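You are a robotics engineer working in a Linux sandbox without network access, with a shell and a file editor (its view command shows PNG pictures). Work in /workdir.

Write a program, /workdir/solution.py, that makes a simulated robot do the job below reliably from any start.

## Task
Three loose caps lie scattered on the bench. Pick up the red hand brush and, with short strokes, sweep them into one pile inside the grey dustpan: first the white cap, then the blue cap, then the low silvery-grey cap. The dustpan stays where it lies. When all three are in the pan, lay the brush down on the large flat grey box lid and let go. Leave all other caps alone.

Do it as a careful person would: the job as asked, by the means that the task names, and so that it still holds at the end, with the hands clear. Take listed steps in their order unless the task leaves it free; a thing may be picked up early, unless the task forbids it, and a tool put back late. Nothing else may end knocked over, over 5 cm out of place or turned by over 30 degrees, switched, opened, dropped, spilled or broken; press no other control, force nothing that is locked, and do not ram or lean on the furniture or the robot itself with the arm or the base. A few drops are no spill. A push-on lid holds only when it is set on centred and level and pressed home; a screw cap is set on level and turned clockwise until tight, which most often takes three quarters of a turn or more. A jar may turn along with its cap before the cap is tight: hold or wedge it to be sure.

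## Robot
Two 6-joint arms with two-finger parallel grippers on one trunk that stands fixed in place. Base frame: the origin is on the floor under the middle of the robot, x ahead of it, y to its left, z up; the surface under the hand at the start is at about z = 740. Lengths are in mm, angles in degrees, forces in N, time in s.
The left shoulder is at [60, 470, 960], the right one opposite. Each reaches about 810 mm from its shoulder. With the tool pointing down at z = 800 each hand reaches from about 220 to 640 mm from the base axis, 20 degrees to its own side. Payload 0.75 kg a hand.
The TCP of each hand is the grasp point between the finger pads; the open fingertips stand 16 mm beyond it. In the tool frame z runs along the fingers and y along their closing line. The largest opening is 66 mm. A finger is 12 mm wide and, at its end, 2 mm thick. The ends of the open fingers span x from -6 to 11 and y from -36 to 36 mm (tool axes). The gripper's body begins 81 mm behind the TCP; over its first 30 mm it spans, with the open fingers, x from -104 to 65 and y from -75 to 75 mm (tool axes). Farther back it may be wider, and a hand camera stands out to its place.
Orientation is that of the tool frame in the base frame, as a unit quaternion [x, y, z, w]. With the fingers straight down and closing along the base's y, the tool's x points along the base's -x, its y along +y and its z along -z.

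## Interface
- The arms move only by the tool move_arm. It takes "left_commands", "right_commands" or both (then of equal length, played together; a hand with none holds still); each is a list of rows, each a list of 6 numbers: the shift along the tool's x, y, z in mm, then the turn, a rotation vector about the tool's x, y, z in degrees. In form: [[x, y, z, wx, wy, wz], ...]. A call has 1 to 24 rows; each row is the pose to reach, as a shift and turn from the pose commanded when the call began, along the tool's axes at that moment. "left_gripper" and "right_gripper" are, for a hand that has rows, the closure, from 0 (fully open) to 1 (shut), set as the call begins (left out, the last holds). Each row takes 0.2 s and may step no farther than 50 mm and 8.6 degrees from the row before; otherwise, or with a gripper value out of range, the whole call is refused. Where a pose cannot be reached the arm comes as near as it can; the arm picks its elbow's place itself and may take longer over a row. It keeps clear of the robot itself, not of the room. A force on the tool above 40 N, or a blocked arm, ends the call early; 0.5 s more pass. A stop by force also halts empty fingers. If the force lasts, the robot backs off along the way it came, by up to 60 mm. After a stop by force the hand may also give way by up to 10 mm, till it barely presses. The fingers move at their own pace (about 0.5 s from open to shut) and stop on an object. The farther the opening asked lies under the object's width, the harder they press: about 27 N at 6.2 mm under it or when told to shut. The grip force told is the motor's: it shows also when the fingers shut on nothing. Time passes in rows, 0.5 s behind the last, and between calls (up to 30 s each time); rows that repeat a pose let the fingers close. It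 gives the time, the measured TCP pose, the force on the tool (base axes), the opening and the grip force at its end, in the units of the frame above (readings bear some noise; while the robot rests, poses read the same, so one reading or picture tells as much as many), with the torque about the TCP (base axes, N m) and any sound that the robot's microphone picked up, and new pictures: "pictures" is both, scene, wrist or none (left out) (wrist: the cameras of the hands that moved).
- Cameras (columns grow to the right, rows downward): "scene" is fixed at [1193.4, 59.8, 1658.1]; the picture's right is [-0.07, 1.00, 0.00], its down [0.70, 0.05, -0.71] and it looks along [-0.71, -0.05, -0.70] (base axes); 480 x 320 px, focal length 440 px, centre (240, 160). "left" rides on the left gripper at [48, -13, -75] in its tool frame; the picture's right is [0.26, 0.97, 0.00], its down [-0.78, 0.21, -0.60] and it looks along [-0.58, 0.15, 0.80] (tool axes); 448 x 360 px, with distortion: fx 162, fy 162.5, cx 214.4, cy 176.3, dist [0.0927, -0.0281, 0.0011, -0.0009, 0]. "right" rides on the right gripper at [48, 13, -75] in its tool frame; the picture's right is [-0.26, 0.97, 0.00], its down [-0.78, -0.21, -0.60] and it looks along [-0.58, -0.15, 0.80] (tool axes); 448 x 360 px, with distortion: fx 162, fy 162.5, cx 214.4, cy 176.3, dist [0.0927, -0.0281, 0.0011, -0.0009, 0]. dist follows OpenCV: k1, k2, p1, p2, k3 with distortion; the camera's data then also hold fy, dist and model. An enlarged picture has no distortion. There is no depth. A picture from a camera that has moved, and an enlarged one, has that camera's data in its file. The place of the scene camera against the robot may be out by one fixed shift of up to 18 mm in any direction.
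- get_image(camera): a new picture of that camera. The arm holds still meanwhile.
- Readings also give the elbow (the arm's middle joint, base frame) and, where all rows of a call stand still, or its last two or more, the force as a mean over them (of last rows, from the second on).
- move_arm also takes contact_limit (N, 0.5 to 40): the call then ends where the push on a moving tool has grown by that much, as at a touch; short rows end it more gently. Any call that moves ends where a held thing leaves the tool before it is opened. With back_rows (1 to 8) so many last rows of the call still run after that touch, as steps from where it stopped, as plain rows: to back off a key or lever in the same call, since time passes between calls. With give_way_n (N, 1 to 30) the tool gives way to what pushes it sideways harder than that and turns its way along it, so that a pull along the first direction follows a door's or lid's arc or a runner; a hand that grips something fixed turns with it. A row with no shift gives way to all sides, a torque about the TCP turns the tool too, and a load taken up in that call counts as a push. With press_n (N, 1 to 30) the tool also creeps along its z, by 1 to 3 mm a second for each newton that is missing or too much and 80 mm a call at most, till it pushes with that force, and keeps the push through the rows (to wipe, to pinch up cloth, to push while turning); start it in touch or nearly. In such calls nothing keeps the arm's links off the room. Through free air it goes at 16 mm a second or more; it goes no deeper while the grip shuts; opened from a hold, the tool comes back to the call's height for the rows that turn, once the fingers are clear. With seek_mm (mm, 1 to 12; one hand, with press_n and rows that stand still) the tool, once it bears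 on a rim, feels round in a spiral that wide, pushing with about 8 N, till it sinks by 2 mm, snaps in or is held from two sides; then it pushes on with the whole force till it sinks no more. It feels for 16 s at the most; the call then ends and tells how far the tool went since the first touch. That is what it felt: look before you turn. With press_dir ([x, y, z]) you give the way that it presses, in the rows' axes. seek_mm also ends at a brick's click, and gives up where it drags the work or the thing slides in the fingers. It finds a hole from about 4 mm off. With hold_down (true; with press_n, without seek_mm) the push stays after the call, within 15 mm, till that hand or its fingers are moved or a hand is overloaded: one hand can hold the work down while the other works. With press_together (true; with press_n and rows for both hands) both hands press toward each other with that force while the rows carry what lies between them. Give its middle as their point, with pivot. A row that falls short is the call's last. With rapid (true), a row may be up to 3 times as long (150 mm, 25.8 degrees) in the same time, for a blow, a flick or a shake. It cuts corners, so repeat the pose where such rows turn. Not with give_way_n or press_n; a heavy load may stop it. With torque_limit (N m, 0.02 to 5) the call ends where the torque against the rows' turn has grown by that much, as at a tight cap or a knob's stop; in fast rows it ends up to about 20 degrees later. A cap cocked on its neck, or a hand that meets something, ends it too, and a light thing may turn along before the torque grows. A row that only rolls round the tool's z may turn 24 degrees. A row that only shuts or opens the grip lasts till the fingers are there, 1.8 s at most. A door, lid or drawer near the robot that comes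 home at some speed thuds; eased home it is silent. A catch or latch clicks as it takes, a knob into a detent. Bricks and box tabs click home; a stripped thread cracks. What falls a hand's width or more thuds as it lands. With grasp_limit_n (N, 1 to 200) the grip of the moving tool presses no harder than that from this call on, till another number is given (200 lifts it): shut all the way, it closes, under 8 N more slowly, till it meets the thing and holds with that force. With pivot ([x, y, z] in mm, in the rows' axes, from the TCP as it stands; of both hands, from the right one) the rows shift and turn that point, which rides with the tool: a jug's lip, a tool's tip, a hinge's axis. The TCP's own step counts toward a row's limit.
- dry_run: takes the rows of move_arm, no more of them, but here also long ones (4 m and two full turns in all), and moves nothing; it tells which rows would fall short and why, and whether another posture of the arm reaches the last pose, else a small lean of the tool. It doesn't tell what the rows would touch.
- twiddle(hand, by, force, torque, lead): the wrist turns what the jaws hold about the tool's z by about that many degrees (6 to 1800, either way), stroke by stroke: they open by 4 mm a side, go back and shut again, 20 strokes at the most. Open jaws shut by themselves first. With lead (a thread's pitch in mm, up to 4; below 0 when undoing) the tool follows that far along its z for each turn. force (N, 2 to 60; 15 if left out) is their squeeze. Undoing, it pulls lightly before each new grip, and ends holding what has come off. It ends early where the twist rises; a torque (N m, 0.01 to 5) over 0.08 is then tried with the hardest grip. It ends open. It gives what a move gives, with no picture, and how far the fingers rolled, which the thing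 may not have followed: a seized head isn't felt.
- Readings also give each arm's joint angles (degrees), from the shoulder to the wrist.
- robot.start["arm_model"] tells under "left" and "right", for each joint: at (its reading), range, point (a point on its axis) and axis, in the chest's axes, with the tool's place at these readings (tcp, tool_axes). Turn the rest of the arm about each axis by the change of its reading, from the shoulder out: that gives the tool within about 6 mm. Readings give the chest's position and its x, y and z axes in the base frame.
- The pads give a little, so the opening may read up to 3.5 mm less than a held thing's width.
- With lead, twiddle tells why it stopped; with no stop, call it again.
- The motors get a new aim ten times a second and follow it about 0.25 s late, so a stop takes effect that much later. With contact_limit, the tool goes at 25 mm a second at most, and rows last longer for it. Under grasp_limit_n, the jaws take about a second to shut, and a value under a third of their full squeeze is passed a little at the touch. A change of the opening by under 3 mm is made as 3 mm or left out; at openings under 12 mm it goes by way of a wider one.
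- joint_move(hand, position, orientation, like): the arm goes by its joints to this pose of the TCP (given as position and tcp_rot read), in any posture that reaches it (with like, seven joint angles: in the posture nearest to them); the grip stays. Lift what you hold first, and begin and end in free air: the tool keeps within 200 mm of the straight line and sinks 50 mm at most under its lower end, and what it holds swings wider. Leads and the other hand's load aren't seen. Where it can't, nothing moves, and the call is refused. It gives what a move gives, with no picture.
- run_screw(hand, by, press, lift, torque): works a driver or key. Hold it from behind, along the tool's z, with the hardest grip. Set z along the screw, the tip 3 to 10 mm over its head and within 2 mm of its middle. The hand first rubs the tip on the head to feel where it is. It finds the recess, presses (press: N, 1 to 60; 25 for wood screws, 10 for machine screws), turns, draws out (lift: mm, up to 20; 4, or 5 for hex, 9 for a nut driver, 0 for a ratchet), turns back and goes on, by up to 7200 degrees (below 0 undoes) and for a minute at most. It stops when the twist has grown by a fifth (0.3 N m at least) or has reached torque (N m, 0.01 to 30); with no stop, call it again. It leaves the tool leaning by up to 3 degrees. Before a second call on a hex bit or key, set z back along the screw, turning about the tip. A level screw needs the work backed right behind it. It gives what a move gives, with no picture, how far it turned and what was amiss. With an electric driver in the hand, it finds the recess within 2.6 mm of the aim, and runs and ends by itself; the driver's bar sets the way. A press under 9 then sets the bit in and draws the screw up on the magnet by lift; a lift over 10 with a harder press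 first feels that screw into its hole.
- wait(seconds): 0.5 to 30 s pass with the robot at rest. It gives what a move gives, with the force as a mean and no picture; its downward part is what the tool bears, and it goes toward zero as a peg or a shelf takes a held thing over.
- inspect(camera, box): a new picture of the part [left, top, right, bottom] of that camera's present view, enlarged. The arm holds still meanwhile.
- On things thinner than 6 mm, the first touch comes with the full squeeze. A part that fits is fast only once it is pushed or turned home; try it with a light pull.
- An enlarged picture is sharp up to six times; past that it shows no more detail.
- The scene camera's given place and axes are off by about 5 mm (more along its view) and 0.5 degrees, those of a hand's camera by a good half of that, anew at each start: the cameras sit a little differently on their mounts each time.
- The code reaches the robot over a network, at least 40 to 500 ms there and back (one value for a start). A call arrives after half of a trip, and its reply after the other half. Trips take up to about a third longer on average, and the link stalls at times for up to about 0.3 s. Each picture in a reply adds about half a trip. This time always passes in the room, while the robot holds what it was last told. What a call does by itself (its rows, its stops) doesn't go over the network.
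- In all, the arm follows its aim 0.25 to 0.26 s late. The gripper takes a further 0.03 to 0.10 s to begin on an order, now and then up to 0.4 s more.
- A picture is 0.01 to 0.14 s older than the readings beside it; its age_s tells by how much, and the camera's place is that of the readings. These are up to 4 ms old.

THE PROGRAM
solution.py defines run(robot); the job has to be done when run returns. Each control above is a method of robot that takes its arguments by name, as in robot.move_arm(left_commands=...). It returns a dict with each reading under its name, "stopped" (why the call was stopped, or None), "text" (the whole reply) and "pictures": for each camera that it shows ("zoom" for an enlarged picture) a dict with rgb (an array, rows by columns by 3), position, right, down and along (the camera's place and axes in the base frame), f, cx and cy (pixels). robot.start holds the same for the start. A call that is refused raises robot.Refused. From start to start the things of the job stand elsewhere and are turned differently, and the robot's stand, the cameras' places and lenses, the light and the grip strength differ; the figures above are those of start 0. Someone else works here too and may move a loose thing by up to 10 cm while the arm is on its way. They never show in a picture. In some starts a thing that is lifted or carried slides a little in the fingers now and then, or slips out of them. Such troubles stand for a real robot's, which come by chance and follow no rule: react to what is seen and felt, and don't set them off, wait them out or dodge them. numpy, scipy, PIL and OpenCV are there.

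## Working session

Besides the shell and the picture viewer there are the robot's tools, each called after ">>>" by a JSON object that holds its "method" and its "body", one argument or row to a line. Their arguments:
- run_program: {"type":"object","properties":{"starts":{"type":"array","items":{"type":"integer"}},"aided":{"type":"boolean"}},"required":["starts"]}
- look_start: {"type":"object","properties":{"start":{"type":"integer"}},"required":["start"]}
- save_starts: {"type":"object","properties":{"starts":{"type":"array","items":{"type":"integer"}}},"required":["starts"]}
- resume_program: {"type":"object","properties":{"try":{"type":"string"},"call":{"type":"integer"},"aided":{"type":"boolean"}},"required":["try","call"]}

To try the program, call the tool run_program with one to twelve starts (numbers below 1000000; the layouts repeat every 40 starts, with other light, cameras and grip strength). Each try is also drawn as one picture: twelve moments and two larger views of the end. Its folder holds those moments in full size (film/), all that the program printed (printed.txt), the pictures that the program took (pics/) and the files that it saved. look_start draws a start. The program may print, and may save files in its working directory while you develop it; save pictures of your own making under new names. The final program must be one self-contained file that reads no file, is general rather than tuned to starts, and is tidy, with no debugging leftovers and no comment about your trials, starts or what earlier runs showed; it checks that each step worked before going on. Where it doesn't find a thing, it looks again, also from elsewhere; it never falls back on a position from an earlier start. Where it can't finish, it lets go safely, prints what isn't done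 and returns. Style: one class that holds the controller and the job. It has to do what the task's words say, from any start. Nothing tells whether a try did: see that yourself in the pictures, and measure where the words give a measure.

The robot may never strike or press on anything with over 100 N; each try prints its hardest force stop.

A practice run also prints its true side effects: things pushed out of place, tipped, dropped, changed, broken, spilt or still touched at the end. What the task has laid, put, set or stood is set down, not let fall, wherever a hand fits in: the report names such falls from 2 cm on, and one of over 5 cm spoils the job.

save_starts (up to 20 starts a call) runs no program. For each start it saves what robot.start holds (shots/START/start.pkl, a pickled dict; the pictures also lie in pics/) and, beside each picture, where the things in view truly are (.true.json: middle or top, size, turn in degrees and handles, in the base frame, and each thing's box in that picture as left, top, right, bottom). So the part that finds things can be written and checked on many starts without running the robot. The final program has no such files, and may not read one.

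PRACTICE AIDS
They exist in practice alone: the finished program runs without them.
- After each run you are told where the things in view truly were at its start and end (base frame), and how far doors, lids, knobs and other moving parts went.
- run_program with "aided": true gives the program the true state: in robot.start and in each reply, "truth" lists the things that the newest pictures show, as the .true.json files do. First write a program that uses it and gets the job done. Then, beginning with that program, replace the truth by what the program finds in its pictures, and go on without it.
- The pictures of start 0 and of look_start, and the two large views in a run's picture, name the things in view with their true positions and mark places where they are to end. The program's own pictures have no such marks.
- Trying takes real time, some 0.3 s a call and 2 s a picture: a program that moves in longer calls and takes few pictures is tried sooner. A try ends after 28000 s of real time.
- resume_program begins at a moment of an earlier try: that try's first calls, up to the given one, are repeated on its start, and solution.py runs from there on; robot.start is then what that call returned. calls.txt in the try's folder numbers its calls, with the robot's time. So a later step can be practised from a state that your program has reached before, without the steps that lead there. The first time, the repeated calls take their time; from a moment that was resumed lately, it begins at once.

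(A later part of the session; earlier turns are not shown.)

```bash
cd /workdir; ls; ls runs | tail -15; grep -v "look \|track_caps" runs/103_start2017/log.txt | head -150
```

```text
__pycache__
build.sh
dev
pics
runs
shots
solution.py
solution_090.py
solution_101.py
src
src_051
src_053
src_056
src_062
src_065
src_076
src_078
src_083
src_089
src_101
start0
101_start1047
102_start1004
102_start1044
103_start2001
103_start2004
103_start2006
103_start2008
103_start2009
103_start2012
103_start2013
103_start2014
103_start2015
103_start2017
103_start2019
103_start2037
[7 21s] search_brush True brush[ 340 -376]/96/r0/z1 e[-1  0]/0.1
[7 21s] survey 
   brush[ 340 -376]/96/r0/z1 e[-1  0]/0.1
   pan[446 410]/-70 e[-6  2]/0.6
   lid[ 538 -339]/90 e[-2  1]/0.0
   bench[191 449]/0
   white[600 -29] e[-4 -1]
   blue[351 -10] e[-3  0]
   grey[277  62] e[-3  2]
   offs [-1.  -0.   0.   3.   1.7  0.7  0.2  0.   0.  -0.1 -0.   1.3]
[9 41s] check_brush right True brush[ 339 -378]/96/r0/z-0 e[-2 -2]/0.4
[13 50s] take right w 35.6 seat 0/0
[23 68s] put brush[ 360 -100]/-15/r0/z0 e[-3  2]/-1.0
[25 76s] check_brush left True brush[ 353 -102]/-11/r0/z-0 e[-10   0]/2.5
[31 89s] settle -1/-4
[31 89s] take left w 21.6 seat -1/-4
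[32 93s] find_cap white[600 -28] e[-4  0] pan[445 411]/-70 e[-6  2]/0.6 door 886 age 3 seat 3/4 w 21.6
[32 93s] next_stroke white at [465.4  -0.9] dir -100 turn -30 L 35.0 hold [-1. 92.  3.  0.]  price 53.0
[34 102s] sweep_stroke 
[35 105s] find_cap white[590 -62] e[-5  0] pan[445 411]/-70 e[-6  2]/0.6 door 886 age 4 seat 5/8 w 21.6 OFF along 0 side -3
[35 105s] next_stroke white at [494.2 -21.2] dir -168 turn -97 L 70.0 hold [ -1. 116.  14. -28.]  price 51.4
[37 113s] sweep_stroke 
[38 116s] find_cap white[526 -78] e[-5 -1] pan[445 411]/-70 e[-6  2]/0.6 door 883 age 5 seat 5/8 w 21.6 OFF along -4 side 2
[38 116s] next_stroke white at [487.9 -87.3] dir 177 turn -112 L 80.0 hold [ -1. 116.  14. -28.]  price 48.1
[40 123s] sweep_stroke 
[41 126s] find_cap white[456 -85] e[-5 -7] pan[445 411]/-70 e[-6  2]/0.6 door 883 age 6 seat 9/14 w 21.6 OFF along -10 side 11
[52 143s] put brush[480  40]/-30/r0/z0 e[-10   4]/1.0
[53 146s] find_pan pan[444 409]/-70 e[-7  1]/0.6
[54 149s] find_cap white[456 -80] e[-5 -2] pan[445 409]/-70 e[-6  1]/0.6 door 883 age 1 seat -7/14 w 65.8
[55 152s] check_brush left True brush[488  34]/-30/r0/z-0 e[-2 -2]/0.8
[61 166s] settle 1/-0
[61 166s] take left w 21.6 seat 1/-0
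[61 166s] next_stroke white at [ 464.3 -153.8] dir 57 turn 128 L 45.0 hold [  1. 120.  25.   0.]  price 46.2
[63 172s] sweep_stroke 
[64 176s] find_cap white[483 -44] e[-4 -3] pan[445 409]/-70 e[-6  1]/0.6 door 883 age 3 seat 1/-0 w 21.6 OFF along 0 side -4
[64 176s] next_stroke white at [ 439.6 -115.7] dir 110 turn -180 L 120.0 hold [  1. 120.  25. -28.]  price 44.1
[66 184s] sweep_stroke 
[67 186s] find_cap white[448  67] e[-7 -5] pan[445 409]/-70 e[-6  1]/0.6 door 883 age 4 seat 0/0 w 21.6 OFF along -4 side -4
[67 186s] next_stroke white at [ 323.3 -111.9] dir 155 turn -135 L 80.0 hold [  1. 120.  25. -28.]  price 40.9
[69 194s] sweep_stroke 
[70 197s] find_cap white[385 102] e[-3 -5] pan[445 409]/-70 e[-6  1]/0.6 door 883 age 5 seat 0/-0 w 21.6 OFF along -8 side -5
[70 197s] next_stroke white at [ 268.8 -159. ] dir 132 turn -158 L 45.0 hold [  1. 120.  25.   0.]  price 38.4
[72 204s] sweep_stroke 
[73 207s] find_cap white[353 133] e[-7 -5] pan[445 409]/-70 e[-6  1]/0.6 door 883 age 6 seat -0/-0 w 21.6 OFF along -0 side 3
[74 210s] find_pan pan[448 409]/-70 e[-3  0]/0.7
[75 213s] find_cap white[354 139] e[-6  1] pan[448 409]/-70 e[-3  0]/0.7 door 883 age 1 seat -4/-0 w 21.6
[77 216s] settle 1/0
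[77 216s] next_stroke white at [ 222.2 -179.7] dir 110 turn -180 L 120.0 hold [  0. 128.  28.   0.]  price 34.5
[79 224s] sweep_stroke 
[81 230s] find_cap white[308 256] e[-11  -2] pan[448 409]/-70 e[-3  0]/0.7 door 883 age 2 seat 1/-0 w 21.6 OFF along 6 side 3
[81 230s] next_stroke white at [  96.4 -183.1] dir 110 turn 180 L 120.0 hold [  0. 128.  28.   0.]  price 27.0
[84 241s] sweep_stroke 
[86 250s] find_cap white[267 371] e[-7  0] pan[445 409]/-70 e[-7  1]/0.7 door 883 age 0 seat 7/10 w 21.6 OFF along 2 side -1
[97 271s] put brush[480  20]/-30/r0/z0 e[-6  5]/1.0
[98 273s] check_brush left True brush[484  16]/-31/r0/z-1 e[-2  1]/0.2
[104 283s] settle 1/0
[104 283s] take left w 21.6 seat 1/0
[104 283s] next_stroke white at [ -23.8 -179.1] dir 65 turn 135 L 55.0 hold [ -0. 128.  28.   0.]  price 20.1
[106 292s] sweep_stroke 
[108 300s] find_cap white[294 419] e[-4 -3] pan[445 405]/-70 e[-6 -3]/0.6 door 883 age 0 seat 4/6 w 21.6 OFF along -1 side -2
[108 300s] next_stroke white at [ -63.9 -137.8] dir 5 turn 75 L 70.0 hold [  1. 116.  14. -28.]  price 12.6
[110 310s] sweep_stroke 
[111 313s] find_cap white[354 425] e[-5 -1] pan[445 405]/-70 e[-6 -3]/0.6 door 883 age 0 seat 7/8 w 21.6 OFF along -10 side 2
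[111 313s] next_stroke white at [-49.7 -79.7] dir -33 turn 38 L 80.0 hold [  1. 116.   3. -14.] MOUNT gap 26 price 9.8
[112 318s] sweep_stroke 
[123 336s] put brush[680 360]/-60/r0/z0 e[-8 -2]/0.0
[124 340s] check_brush left True brush[684 363]/-60/r0/z-1 e[-4  1]/0.2
[130 351s] settle 1/0
[130 351s] take left w 21.6 seat 1/0
[131 354s] find_cap white[353 427] e[-6  1] pan[445 407]/-71 e[-6 -1]/0.5 door 884 age 0 seat 2/0 w 21.6 OFF along -1 side 1
[131 354s] next_stroke white at [-49.2 -80. ] dir -33 turn 38 L 85.0 hold [  1. 116.   3. -14.] MOUNT gap 25 price 10.1
[133 362s] sweep_stroke 
[134 365s] find_cap white[363 423] e[-2  1] pan[445 408]/-71 e[-6 -1]/0.5 door 884 age 0 seat 5/8 w 21.6 OFF along 0 side 3
[134 365s] next_stroke white at [-42.1 -71.6] dir -33 turn 38 L 120.0 hold [  1. 116.   3. -14.] MOUNT gap 17 price 9.1
[137 372s] sweep_stroke 
[138 375s] find_cap white[400 422] e[-6  1] pan[445 408]/-71 e[-6  0]/0.4 door 885 age 0 seat 5/8 w 21.6 OFF along -5 side 19
[138 375s] next_stroke white at [-28.2 -37.8] dir -48 turn 23 L 105.0 hold [ -1.  25.   3. -14.] MOUNT gap -1 price 9.0
[142 387s] sweep_stroke 
[143 391s] find_cap white[407 415] e[-7  1] pan[446 408]/-71 e[-5 -1]/0.5 door 885 age 0 seat 12/18 w 21.6 OFF along -7 side 1
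   STOPPED 144 stopped in row 14 (left hand): the held thing left
[144 395s] put raised the brush left the hand
[146 401s] search_brush True brush[425  83]/74/r90/z19 e[-17  35]/-8.3
[146 401s] find_brush brush[425  83]/74/r90/z19 e[-17  35]/-8.3
[149 416s] check_brush right False brush[413  61]/78/r90/z20 e[-29  13]/-3.6
[152 428s] search_brush True brush[403  59]/82/r90/z19 e[-39  11]/0.1
[152 428s] find_brush brush[403  59]/82/r90/z19 e[-39  11]/0.1
[154 439s] check_brush left True brush[405  64]/81/r90/z21 e[-37  16]/-0.9
   STOPPED 156 stopped in row 7 (left hand): the force on the too
[159 457s] search_brush True brush[395  45]/84/r90/z18 e[-42   7]/2.7
[159 457s] find_brush brush[395  45]/84/r90/z18 e[-42   7]/2.7
[161 464s] check_brush left True brush[395  45]/84/r90/z18 e[-42   7]/2.9
[168 488s] search_brush True brush[395  42]/84/r90/z17 e[-43   6]/2.8
[168 488s] find_brush brush[395  42]/84/r90/z17 e[-43   6]/2.8
[169 494s] check_brush left True brush[394  42]/84/r90/z17 e[-44   6]/2.9
[176 519s] search_brush True brush[393  40]/84/r90/z18 e[-45   4]/3.5
[176 519s] find_brush brush[393  40]/84/r90/z18 e[-45   4]/3.5
[177 524s] check_brush left True brush[394  41]/85/r90/z18 e[-44   5]/3.7
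[184 548s] search_brush True brush[394  36]/85/r90/z17 e[-44   0]/3.6
[184 548s] find_brush brush[394  36]/85/r90/z17 e[-44   0]/3.6
[186 560s] check_brush right True brush[394  39]/84/r90/z17 e[-44   3]/3.0
[200 598s] search_brush True brush[ 470 -179]/2/r-90/z17 e[  0 -41]/-2.0
[200 598s] find_brush brush[ 470 -179]/2/r-90/z17 e[  0 -41]/-2.0
[202 603s] check_brush right True brush[ 471 -178]/2/r-90/z17 e[  1 -40]/-1.8
[213 631s] search_brush True brush[465 -95]/5/r180/z69 e[1 1]/-0.2
[213 631s] find_brush brush[465 -95]/5/r180/z69 e[1 1]/-0.2
[215 637s] check_brush right True brush[464 -95]/5/r180/z69 e[0 1]/-0.3
[228 671s] search_brush True brush[473 -65]/105/r0/z-2 e[-2 -2]/1.2
[228 671s] find_brush brush[473 -65]/105/r0/z-2 e[-2 -2]/1.2
[229 677s] check_brush right True brush[474 -65]/105/r0/z-2 e[-1 -2]/1.2
[233 687s] take right w 35.4 seat 0/0
[244 709s] put brush[420 -80]/-15/r0/z0 e[-4  2]/0.0
[246 718s] check_brush left True brush[419 -85]/-14/r0/z-2 e[-5 -3]/1.3
[250 728s] take raised the grip missed the brush
[254 742s] search_brush True brush[419 -81]/-15/r0/z-3 e[-5  1]/-0.3
[254 742s] find_brush brush[419 -81]/-15/r0/z-3 e[-5  1]/-0.3
[256 754s] check_brush left True brush[420 -83]/-15/r0/z-3 e[-4 -1]/-0.1
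[260 763s] take raised the grip missed the brush
[264 777s] search_brush True brush[420 -82]/-15/r0/z-2 e[-4  0]/-0.1
[264 777s] find_brush brush[420 -82]/-15/r0/z-2 e[-4  0]/-0.1
[267 792s] check_brush left True brush[420 -82]/-15/r0/z-2 e[-4  0]/-0.3
[271 801s] take raised the grip missed the brush
[275 815s] search_brush True brush[420 -82]/-15/r0/z-2 e[-4  0]/-0.2
[275 815s] find_brush brush[420 -82]/-15/r0/z-2 e[-4  0]/-0.2
[278 830s] check_brush left True brush[419 -83]/-15/r0/z-2 e[-5 -1]/-0.3
[282 840s] take raised the grip missed the brush
[286 853s] search_brush True brush[420 -82]/-15/r0/z-2 e[-4  0]/-0.2
[286 853s] find_brush brush[420 -82]/-15/r0/z-2 e[-4  0]/-0.2
[289 868s] check_brush left True brush[419 -82]/-15/r0/z-2 e[-5  0]/-0.3
[293 877s] take raised the grip missed the brush
[297 891s] search_brush True brush[420 -83]/-15/r0/z-2 e[-4 -1]/-0.2
[297 891s] find_brush brush[420 -83]/-15/r0/z-2 e[-4 -1]/-0.2
[300 906s] check_brush left True brush[419 -82]/-15/r0/z-2 e[-5  0]/-0.3
[304 915s] take raised the grip missed the brush
```

```bash
cd /workdir; cat src/f_job.py
```

```text
    # ---------------------------------------------------------------- handling the brush

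    def note_fall(self):
        """The brush is no longer in the hand; the map keeps only a rough idea of where it went."""
        self.note_brush(self.pose(self.holder) @ np.linalg.inv(self.grip), BENCH)
        self.found.discard("brush")

    def note_brush(self, pose, z):
        self.guess("brush", [*pose[:2, 3], z, np.arctan2(pose[1, 0], pose[0, 0]), 0, 0])
        self.holder = None

    def footprint(self):
        """The level frame on the bench or lid under the brush's handle, with x toward its head."""
        *_, z, yaw, _, roll = self.state[SLOT["brush"]]
        z -= min(RESTS, key=lambda rest: abs(rest[2] - roll))[0]
        x, y, _ = apply(self.pose_of("brush"), (0, 0, HANDLE_HEIGHT))
        return frame([x, y, BENCH if z < BENCH + 9 else z], rot_z(yaw))

    def clasp(self, hand, grip, width, opening=66, force=200, run_in=0):
        """Shut the fingers on the brush where it is at least this wide, from this pose over its footprint."""
        if self.opening(hand) < 60:
            self.set_grip(hand, 66)
        in_place = self.check_brush(hand)
        self.found.discard("brush")
        if not in_place:
            raise InterruptedError("the brush isn't where it was")
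        target = self.footprint() @ grip
        ready = target @ frame([0, 0, -run_in])
        self.fly(hand, ready, **{hand + "_gripper": 1 - opening / 66})
        self.move({hand: self.descent(hand, ready) + straight(ready, target, 10, 5)})
        self.set_grip(hand, 0, force)
        if not width - 7 < self.opening(hand) < 42:
            self.set_grip(hand, 66)
            raise InterruptedError("the grip missed the brush")
        return target

    def take(self, hand, grip):
        """Pick the standing brush up: with the left hand by its handle, with the right by its head."""
        target = self.clasp(hand, raised(eased(hand, grip), 3), WIDTH[hand])
        if self.opening(hand) < WIDTH[hand] - 0.8:  # the brush lies behind the pads, where it can roll
            self.set_grip(hand, WIDTH[hand] + 18)
            self.move({hand: [raised(target, 6)]})
            self.set_grip(hand, 0)
        self.holder, self.grip, self.seats = hand, grip, [(0, 0)]
        if grip[2, 1]:  # the brush follows a sideways lean of the pads by half
            self.grip = frame(grip[:3, 3], rot_x(-np.arctan(grip[2, 1] / grip[1, 1]) / 2) @ grip[:3, :3])
        self.loosen(hand, 2 * WOBBLE_SPREAD)
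        self.move({hand: self.flight(hand, target)})
        if hand == "left":
            self.settle()

    def settle(self):
        """Ease the left hand's grip for a moment, so that the head sinks till the butt rests under the camera."""
        self.set_grip("left", 0, SOFT_GRIP)
        self.play({"left": [self.sent["left"]] * 2}, pictures=True, grasp_limit_n=200, left_gripper=1.0)
        self.seats = []
        self.note_seat(self.view_of("left"))

    def touch_down(self, hand, target):
        """Lower the brush step by step, in a soft grip that lets it swing level, till the bench bears it.

        The hand then stays behind. The right hand also feels the push; the left one's camera sees the head lift,
        or the handle slide up between the fingers.
        """
        watched = hand == "left"
        height, pitch, lags, forces, slides = 11 + watched * self.seat()[1], 0, [], [], []
        self.move({hand: self.descent(hand, lifted(hand, target, 2 * height + 8))}, touching=True)
        self.set_grip(hand, 0, SOFT_GRIP)
        while height > -25 and pitch > -2 * DEG:
            pose = lifted(hand, target, height)
            self.move({hand: [pose] * 2}, touching=True, pictures=watched)
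            if watched:
                self.seats = []
                self.note_seat(self.view_of(hand))
                pitch = self.seat()[0] - np.arcsin((self.pose(hand) @ np.linalg.inv(self.grip))[2, 0])
            lags.append(self.pose(hand)[2, 3] - pose[2, 3])
            forces.append(self.reply[hand + "_wrist_force"][2])
            slides.append(self.seat()[1])
            behind = lags[-1] - min(lags[0], 0) > (4.5 if lags[-1] > lags[-2:][0] + 3 else 9)
            if pitch < 3 * DEG and (behind or slides[-1] < max(slides) - 4.5):
                break
            if not watched and forces[-1] > max(np.median(forces), 2) + 5:
                break
            height -= np.clip(140 * pitch, 5, 12)
        if pitch < -2 * DEG:
            self.move({hand: [lifted(hand, self.pose(hand), min(-30 * pitch, 4))]}, touching=True)

    def put(self, pose):
        """Stand the brush on its bristles in this pose, and let go."""
        hand, target = self.holder, pose @ eased(self.holder, self.grip)
        self.fly(hand, target)
        self.touch_down(hand, target)
        self.let_go(pose, by_head=hand == "right")

    def red_column(self, hand):
        """The column in which the newest picture shows the brush, just beyond the fingertips."""
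        weights = (self.view_of(hand).red[70:150] > 0.25).sum(0) + 1e-6
        return np.average(np.arange(len(weights)), weights=weights)

    def let_go(self, pose, opening=66, run_out=0, by_head=False):
        """Open the fingers on the brush, which stands in this pose, and lift the hand off it.

        If the head follows a finger as it opens, the brush is toppling; that finger pushes it back upright.
        """
        hand, width = self.holder, self.opening(self.holder)
        self.relax(hand)
        self.note_brush(pose, pose[2, 3])
        held = self.red_column(hand)
        for pushes_left in (3, 2, 1, 0):
            self.set_grip(hand, width + 5)
            self.set_grip(hand, opening, pictures=by_head)
            lean = self.red_column(hand) - held if by_head else 0
            if abs(lean) < TOPPLING or not pushes_left:
                break
            self.move({hand: [self.pose(hand) @ frame([0, -5 * np.sign(lean), 0])] * 2}, touching=True)
        if run_out:
            self.move({hand: [self.pose(hand) @ frame([0, 0, -run_out])]})
        self.move({hand: self.flight(hand, self.pose(hand))})
        self.found.add("brush")

    def get_brush(self, hand):
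        """Bring the brush into this hand for sweeping, well seated."""
        if self.holder == "left" and self.seat()[0] < -4 * DEG:
            self.settle()
        if self.holder == hand == "left" and (self.seat()[1] > MOST_SLIDE or abs(self.seat()[0]) > 12 * DEG):
            self.put_aside()
        for _ in range(5):
            if self.holder == hand and self.grip is GRIP[hand]:
                return
            if not self.holder:
                self.stand_brush()
            if not self.holder and self.can_take(hand, GRIP[hand]):
                self.take(hand, GRIP[hand])
            else:
                self.hand_to(hand, [GRIP[hand]])
        raise InterruptedError(f"the brush didn't come into the {hand} hand")

    def put_aside(self):
        brush = self.pose(self.holder) @ np.linalg.inv(self.grip)
        spot = self.free_spot([(self.holder, self.grip)], brush)
        if spot is not None:
            self.put(spot)

    def can_take(self, hand, grip, opening=66):
        brush, body = self.footprint(), body_points(grip, opening)[-6:]
        points = apply(brush, body[:, :3])
        room = self.terrain().room[level_at(points[:, 2]), cells_at(points)] - body[:, 3]
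        return room.min() > 0 and well_within_reach(hand, brush, grip, 5)

    def stand_brush(self):
        """Make sure that the brush is on the map and stands on its bristles."""
        rolled = False
        for _ in range(7):
            if not self.known("brush"):
                self.find_brush()
            roll = self.state[SLOT["brush"]][5]
            if not roll:
                return
            rolled = roll != np.pi and not rolled and self.roll_over(np.sign(roll))
            if not rolled:
                self.hang_and_lay()
        raise RuntimeError("the brush doesn't stay on its bristles")

    def roll_over(self, side):
        """Roll the brush from its side onto its back where it lies, if a hand has room for that."""
        for along, tilt, hand, facing in product((-80, -112), (0, 15, -15), SIDE, (1, -1)):
            grips = rolling(along, side, facing, tilt * DEG)
            path = [self.footprint() @ grip for grip in grips]
            turns = np.ptp([inverse(hand, pose) for pose in path], axis=0)
            if turns.max() < 150 * DEG and all(self.can_take(hand, grip, 44) for grip in grips[::7]):
                self.clasp(hand, grips[0], WIDTH["left"], opening=44, run_in=25)
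                self.holder, self.grip = hand, pinch(along, HANDLE_HEIGHT, facing, tilt * DEG, -side * 135 * DEG)
                try:
                    self.move({hand: path}, touching=True)
                finally:
                    if self.holder:
                        self.let_go(self.footprint(), 44, run_out=30)
                self.found.discard("brush")
                return True
        return False

    def way_down(self, hand, along, facing, flip):
        """A spot and a path on which to lay the hanging brush: as it lay before, or with flip -1 the other way up."""
        roll = self.state[SLOT["brush"]][5]
        side, standing = flip * round(np.sin(roll)), flip * np.cos(roll) > 0.5
        height, last_tilt = (HANDLE_HEIGHT + 4, 45) if standing else (22 if side else 17, 20)
        arc = [(rot_y(pitch) @ [along - TUFT_TIP, 0, height], tilt)
               for pitch, tilt in np.linspace((68, 45), (0, last_tilt), 16) * DEG]
        laying = [pinch(TUFT_TIP + at[0], at[2], flip * facing, tilt) for at, tilt in arc]
        uses = [rolling(-80, side, f, 0)[::7] if side else [pinch(-112, 13, f, 0)] for f in (1, -1)]
        near = self.footprint() @ frame([0, 0, 0], rot_z(np.pi * (flip < 0)))
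        for use in [[GRIP[hand]], [HEAD_GRIPS[0]]] if standing else uses:
            spot = self.free_spot([(hand, pose) for pose in laying[::15] + use], near, 80 if side else 40)
            if spot is not None:
                return [Record(hanging=pinch(along, HANDLE_HEIGHT, flip * facing, 90 * DEG), spot=spot,
                               opening=66 if standing else 44, path=[spot @ pose for pose in laying])]
        return []

    def plan_laying(self):
        """A hand, its pinch on the handle of the brush as it lies, and the ways to lay it down, the best first."""
        roll = self.state[SLOT["brush"]][5]
        z = 15 if round(np.sin(roll)) else 13 if roll else HANDLE_HEIGHT - 3
        for lean, along, hand, facing in product((0, 25, -25, 40, -40), (-112, -80, -128), SIDE, (1, -1)):
            grips = [pinch(along, z + abs(lean) / 7, facing, tilt * DEG, lean * DEG)
                     for tilt in (0, 20, 35, 48, -20, -35, -50)]
            grip = next((grip for grip in grips if self.can_take(hand, grip, 34)), None)
            if grip is None:
                continue
            flips = roll and along < -100  # only a short butt swings through between the fingers
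            ways = self.way_down(hand, along, facing, -1 if flips else 1)
            if ways:
                ways += self.way_down(hand, along, facing, 1) if flips else []
                return Record(hand=hand, grip=grip, upright=pinch(along, z, facing, 0), ways=ways)
        raise RuntimeError("no hand reaches the brush")

    def hang_and_lay(self):
        """Lift the brush by its handle, so that it hangs, and lay it down where there is room, off its back if it can.

        If it jams in the fingers, the other way is tried; at the last, only its tip is set down.
        """
        plan = self.plan_laying()
        hand, ways = plan.hand, (3 * plan.ways)[:3]
        ways.append(Record(**{**vars(ways[0]), "path": ways[0].path[:2]}))
        start = self.clasp(hand, plan.grip, WIDTH["left"], 44, SOFT_GRIP, run_in=25 * abs(plan.grip[2, 1]))
        self.holder, upright = hand, self.footprint() @ plan.upright

        def carry():
            down = ways.pop(0)
            self.grip, reach = down.hanging, np.clip(norm(wrist(hand, start)), 380, 480)
            self.move({hand: self.flight(hand, with_wrist(hand, upright, reach, 0))})
            self.set_grip(hand, 0)
            self.fly(hand, down.path[0])
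            self.move({hand: self.descent(hand, down.path[0]) + down.path}, touching=True)
            self.let_go(down.spot, down.opening)

        self.persist(carry, lambda: not self.holder, len(ways))
        self.found.discard("brush")

    def hand_to(self, hand, grips):
        """Stand the brush where this hand can take it by one of these grips."""
        if self.holder:
            brush, givers = self.pose(self.holder) @ np.linalg.inv(self.grip), [(self.holder, self.grip)]
        else:
            brush, givers = self.pose_of("brush"), [("left", GRIP["left"]), *(("right", grip) for grip in HEAD_GRIPS)]
            givers = [giver for giver in givers if self.can_take(*giver)]
        for giver, grip in product(givers[:6], grips[:6]):
            spot = self.free_spot([giver, (hand, grip)], brush)
            if spot is not None:
                if not self.holder:
                    self.take(*giver)
                self.put(spot)
                return
        if self.holder:
            raise RuntimeError(f"the brush can't be brought within reach of the {hand} hand")
        self.hang_and_lay()

    def lid_spot(self, grip):
        """The pose nearest the lid's middle in which the right hand can stand the brush by this grip."""
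        lid, options = self.pose_of("lid"), []
        for x, y, heading in product(range(-60, 61, 15), range(-45, 46, 15), np.arange(0, 360, 15) * DEG):
            pose = frame([x, y, LID_HEIGHT], rot_z(heading))
            margin = (LID_HALF - abs(apply(pose, [(-142, 0, 0), (-25, 0, 0), (142, 0, 0)])[:, :2])).min(1)
            if margin[1:].min() > 8:
                options.append((np.hypot(x, y) + 0.6 * max(0, 20 - margin[0]), lid @ pose))
        for _, pose in sorted(options, key=lambda option: option[0]):
            if well_within_reach("right", pose, grip, 8):
                return pose
        return None

    def find_lid(self):
        points, views, tried = list(product(np.linspace(-159, 159, 4), (-119, 0, 119), [LID_HEIGHT + 3])), [], []
        for hand in ("right", "right", "right", "left", "left"):
            view = self.look(hand, apply(self.pose_of("lid"), points), tried=tried)
            if view is not None and view.seen["lid"]:
                return
            views += [view] if view is not None else []
        if not views or not self.search(views, "lid", self.spot_of("lid")[:2], (130, 130), ALL_ROUND[:45]):
            self.found.discard("lid")
            self.survey()

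    def lay_brush(self):
        """One step toward having the brush on the lid; sets laid once it is seen there."""
        if self.holder == "right" and self.lid_spot(self.grip) is not None:
            self.put(self.lid_spot(self.grip))
            return
        if not self.holder:
            if not self.known("brush") or local(self.pose_of("lid"), self.spot_of("brush"))[2] > 9:
                self.laid = self.brush_on_lid()
                if self.laid:
                    return
            self.stand_brush()
            self.find_lid()
            options = ((grip, self.lid_spot(grip)) for grip in HEAD_GRIPS if self.can_take("right", grip))
            options = list(islice(((grip, spot) for grip, spot in options if spot is not None), 10))
            if options:
                misses = [norm((spot[:3, 3] - self.spot_of("lid"))[:2]) for _, spot in options]
                self.take("right", options[np.argmin(misses + 3 * np.arange(len(options)))][0])
                return
        self.hand_to("right", [grip for grip in HEAD_GRIPS if self.lid_spot(grip) is not None])

    def brush_on_lid(self):
        self.find_brush()
        self.find_lid()
        points = local(self.pose_of("lid"), apply(self.pose_of("brush"), [(-25, 0, 57), (125, 0, 57)]))
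        return bool((abs(points[:, :2]) < LID_HALF).all())

    # ---------------------------------------------------------------- sweeping

    def stroke_pose(self, name, stroke, at, seat=(0, 0)):
        """The tool's pose when a stroke has carried the cap this far."""
        cap, (pitch, slide) = stroke.start * [1, 1, 0] + at * way(stroke.direction), seat
        brush = shifted(brush_at_cap(stroke.direction, stroke.hold, CAPS[name]), cap)
        tip = apply(brush, (TUFT_TIP, 0, 0))
        floor = 3.0 * (self.in_pan(apply(brush, (stroke.hold[1], 0, 0)), 10) or self.edge_room(tip) < 0)
        return raised(tipped(brush @ self.grip, -pitch), HOVER + floor + slide)

    def sweep_stroke(self, name, stroke):
        """One stroke. The lip catches a slow cap, so the cap is set before it and then flicked over."""
        hand, length, flick = self.holder, stroke.length, stroke.mounts and stroke.gap < LIP_GAP + 10
        if stroke.mounts:
            slant = np.cos(stroke.direction - self.state[SLOT["pan"]][3])
            length = stroke.gap + FLICK_TO / slant if flick else stroke.gap - LIP_GAP
        self.fly(hand, self.stroke_pose(name, stroke, -stroke.run_up, self.seat()), pictures=True)
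        self.note_seat(self.view_of(hand))
        if self.seat()[1] > MOST_SLIDE + 3:
            return
        steps = np.linspace(-stroke.run_up, length + 7 * stroke.drags, int(np.ceil((length + stroke.run_up) / 22)) + 1)
        push = [self.stroke_pose(name, stroke, at, self.seat()) for at in steps]
        back = raised(self.stroke_pose(name, stroke, length - 10 * (not stroke.drags), self.seat()), 4)
        if shoulder_load(hand, back, self.grip) > STALL_LOAD - 0.1:  # back off without raising the shoulder
            back = with_wrist(hand, back, norm(wrist(hand, push[-1])), wrist(hand, push[-1])[2])
        if flick:
            self.move({hand: self.descent(hand, push[0])}, touching=True)
        self.guess(name, [*(stroke.start + length * way(stroke.direction)), 0, 0, 0])
        self.stroke = stroke
        if flick:
            self.move({hand: push[-1:]}, touching=True, rapid=True)
        else:
            self.move({hand: self.descent(hand, push[0]) + push + [push[-1], back]}, touching=True)

    def sweep_step(self):
        """Look at the next cap and give it one stroke; it counts as swept while it is seen in the pile."""
        name = next(name for name in CAPS if name not in self.swept)
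        margin = {"left": np.inf, None: 55, "right": 0}[self.holder]
        hand = "right" if self.for_right_hand(name, 0 if "left" in self.stuck else margin) else "left"
        hand = "left" if "right" in self.stuck else hand
        self.get_brush(hand)
        self.find_cap(name)
        if self.pan_age > 5:
            self.find_pan("left")
            self.find_cap(name)
        if self.stroke:
            self.learn(self.stroke, self.spot_of(name))
        self.stroke = None
        if hand == "right" and not self.for_right_hand(name, 0):
            return
        self.get_brush(hand)
        stroke = self.next_stroke(name)
        if stroke:
            self.stuck.clear()
            self.sweep_stroke(name, stroke)
        elif np.isfinite(self.pile_price(self.spot_of(name))):
            self.swept = [cap for cap in self.swept if self.in_pan(self.spot_of(cap), PAN_LIP)] + [name]
            self.slack = 0
        elif hand == "left" and not self.for_right_hand(name, 0) and self.slack < 6:
            self.slack, self.route, self.pan_age = self.slack + 3, None, np.inf
            for other in [cap for cap in CAPS if cap not in (name, *self.swept)]:
                self.find_cap(other)
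        else:
            self.stuck.add(hand)
            if len(self.stuck) > self.for_right_hand(name, 0):
                raise RuntimeError(f"the brush can't take the {name} cap to the pan's mouth")

    def for_right_hand(self, name, margin):
        cap = self.spot_of(name)
        return from_shoulder("left", cap) > EASY_SWEEP + margin and from_shoulder("right", cap) < EASY_SWEEP + 30

    # ---------------------------------------------------------------- the job

    def persist(self, step, done, tries):
        """Repeat a step till done; a step that was interrupted is taken up from the state it left."""
        mishaps = 0
        for _ in range(tries):
            try:
                step()
                mishaps = max(0, mishaps - 1)
            except InterruptedError as mishap:
                print("trying again:", mishap)
                mishaps += 1
                if mishaps > 11:
                    break
            if done():
                return
        raise RuntimeError("too many tries")

    def withdraw(self):
        """Set down the brush if a hand still has it, and take both hands away."""
        if self.holder:
            self.put_aside()
        for hand in SIDE:
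            self.rest(hand)

    def work(self):
        try:
            self.persist(self.survey, lambda: len(self.found) >= len(EDGES) + len(CAPS), 2)
            for count in range(len(CAPS)):
                self.persist(self.sweep_step, lambda: len(self.swept) > count, 60)
            self.persist(self.lay_brush, lambda: self.laid, 14)
        except (RuntimeError, ValueError, self.robot.Refused) as trouble:
            undone = [f"the {name} cap isn't in the pan" for name in CAPS if name not in self.swept]
            print(f"stopping: {trouble}; not done:", ", ".join(undone + ["the brush isn't on the lid"]))
        for _ in range(3):
            try:
                return self.withdraw()
            except (InterruptedError, self.robot.Refused) as trouble:
                print("the hands haven't withdrawn yet:", trouble)


def run(robot):
    Sweeper(robot).work()
```

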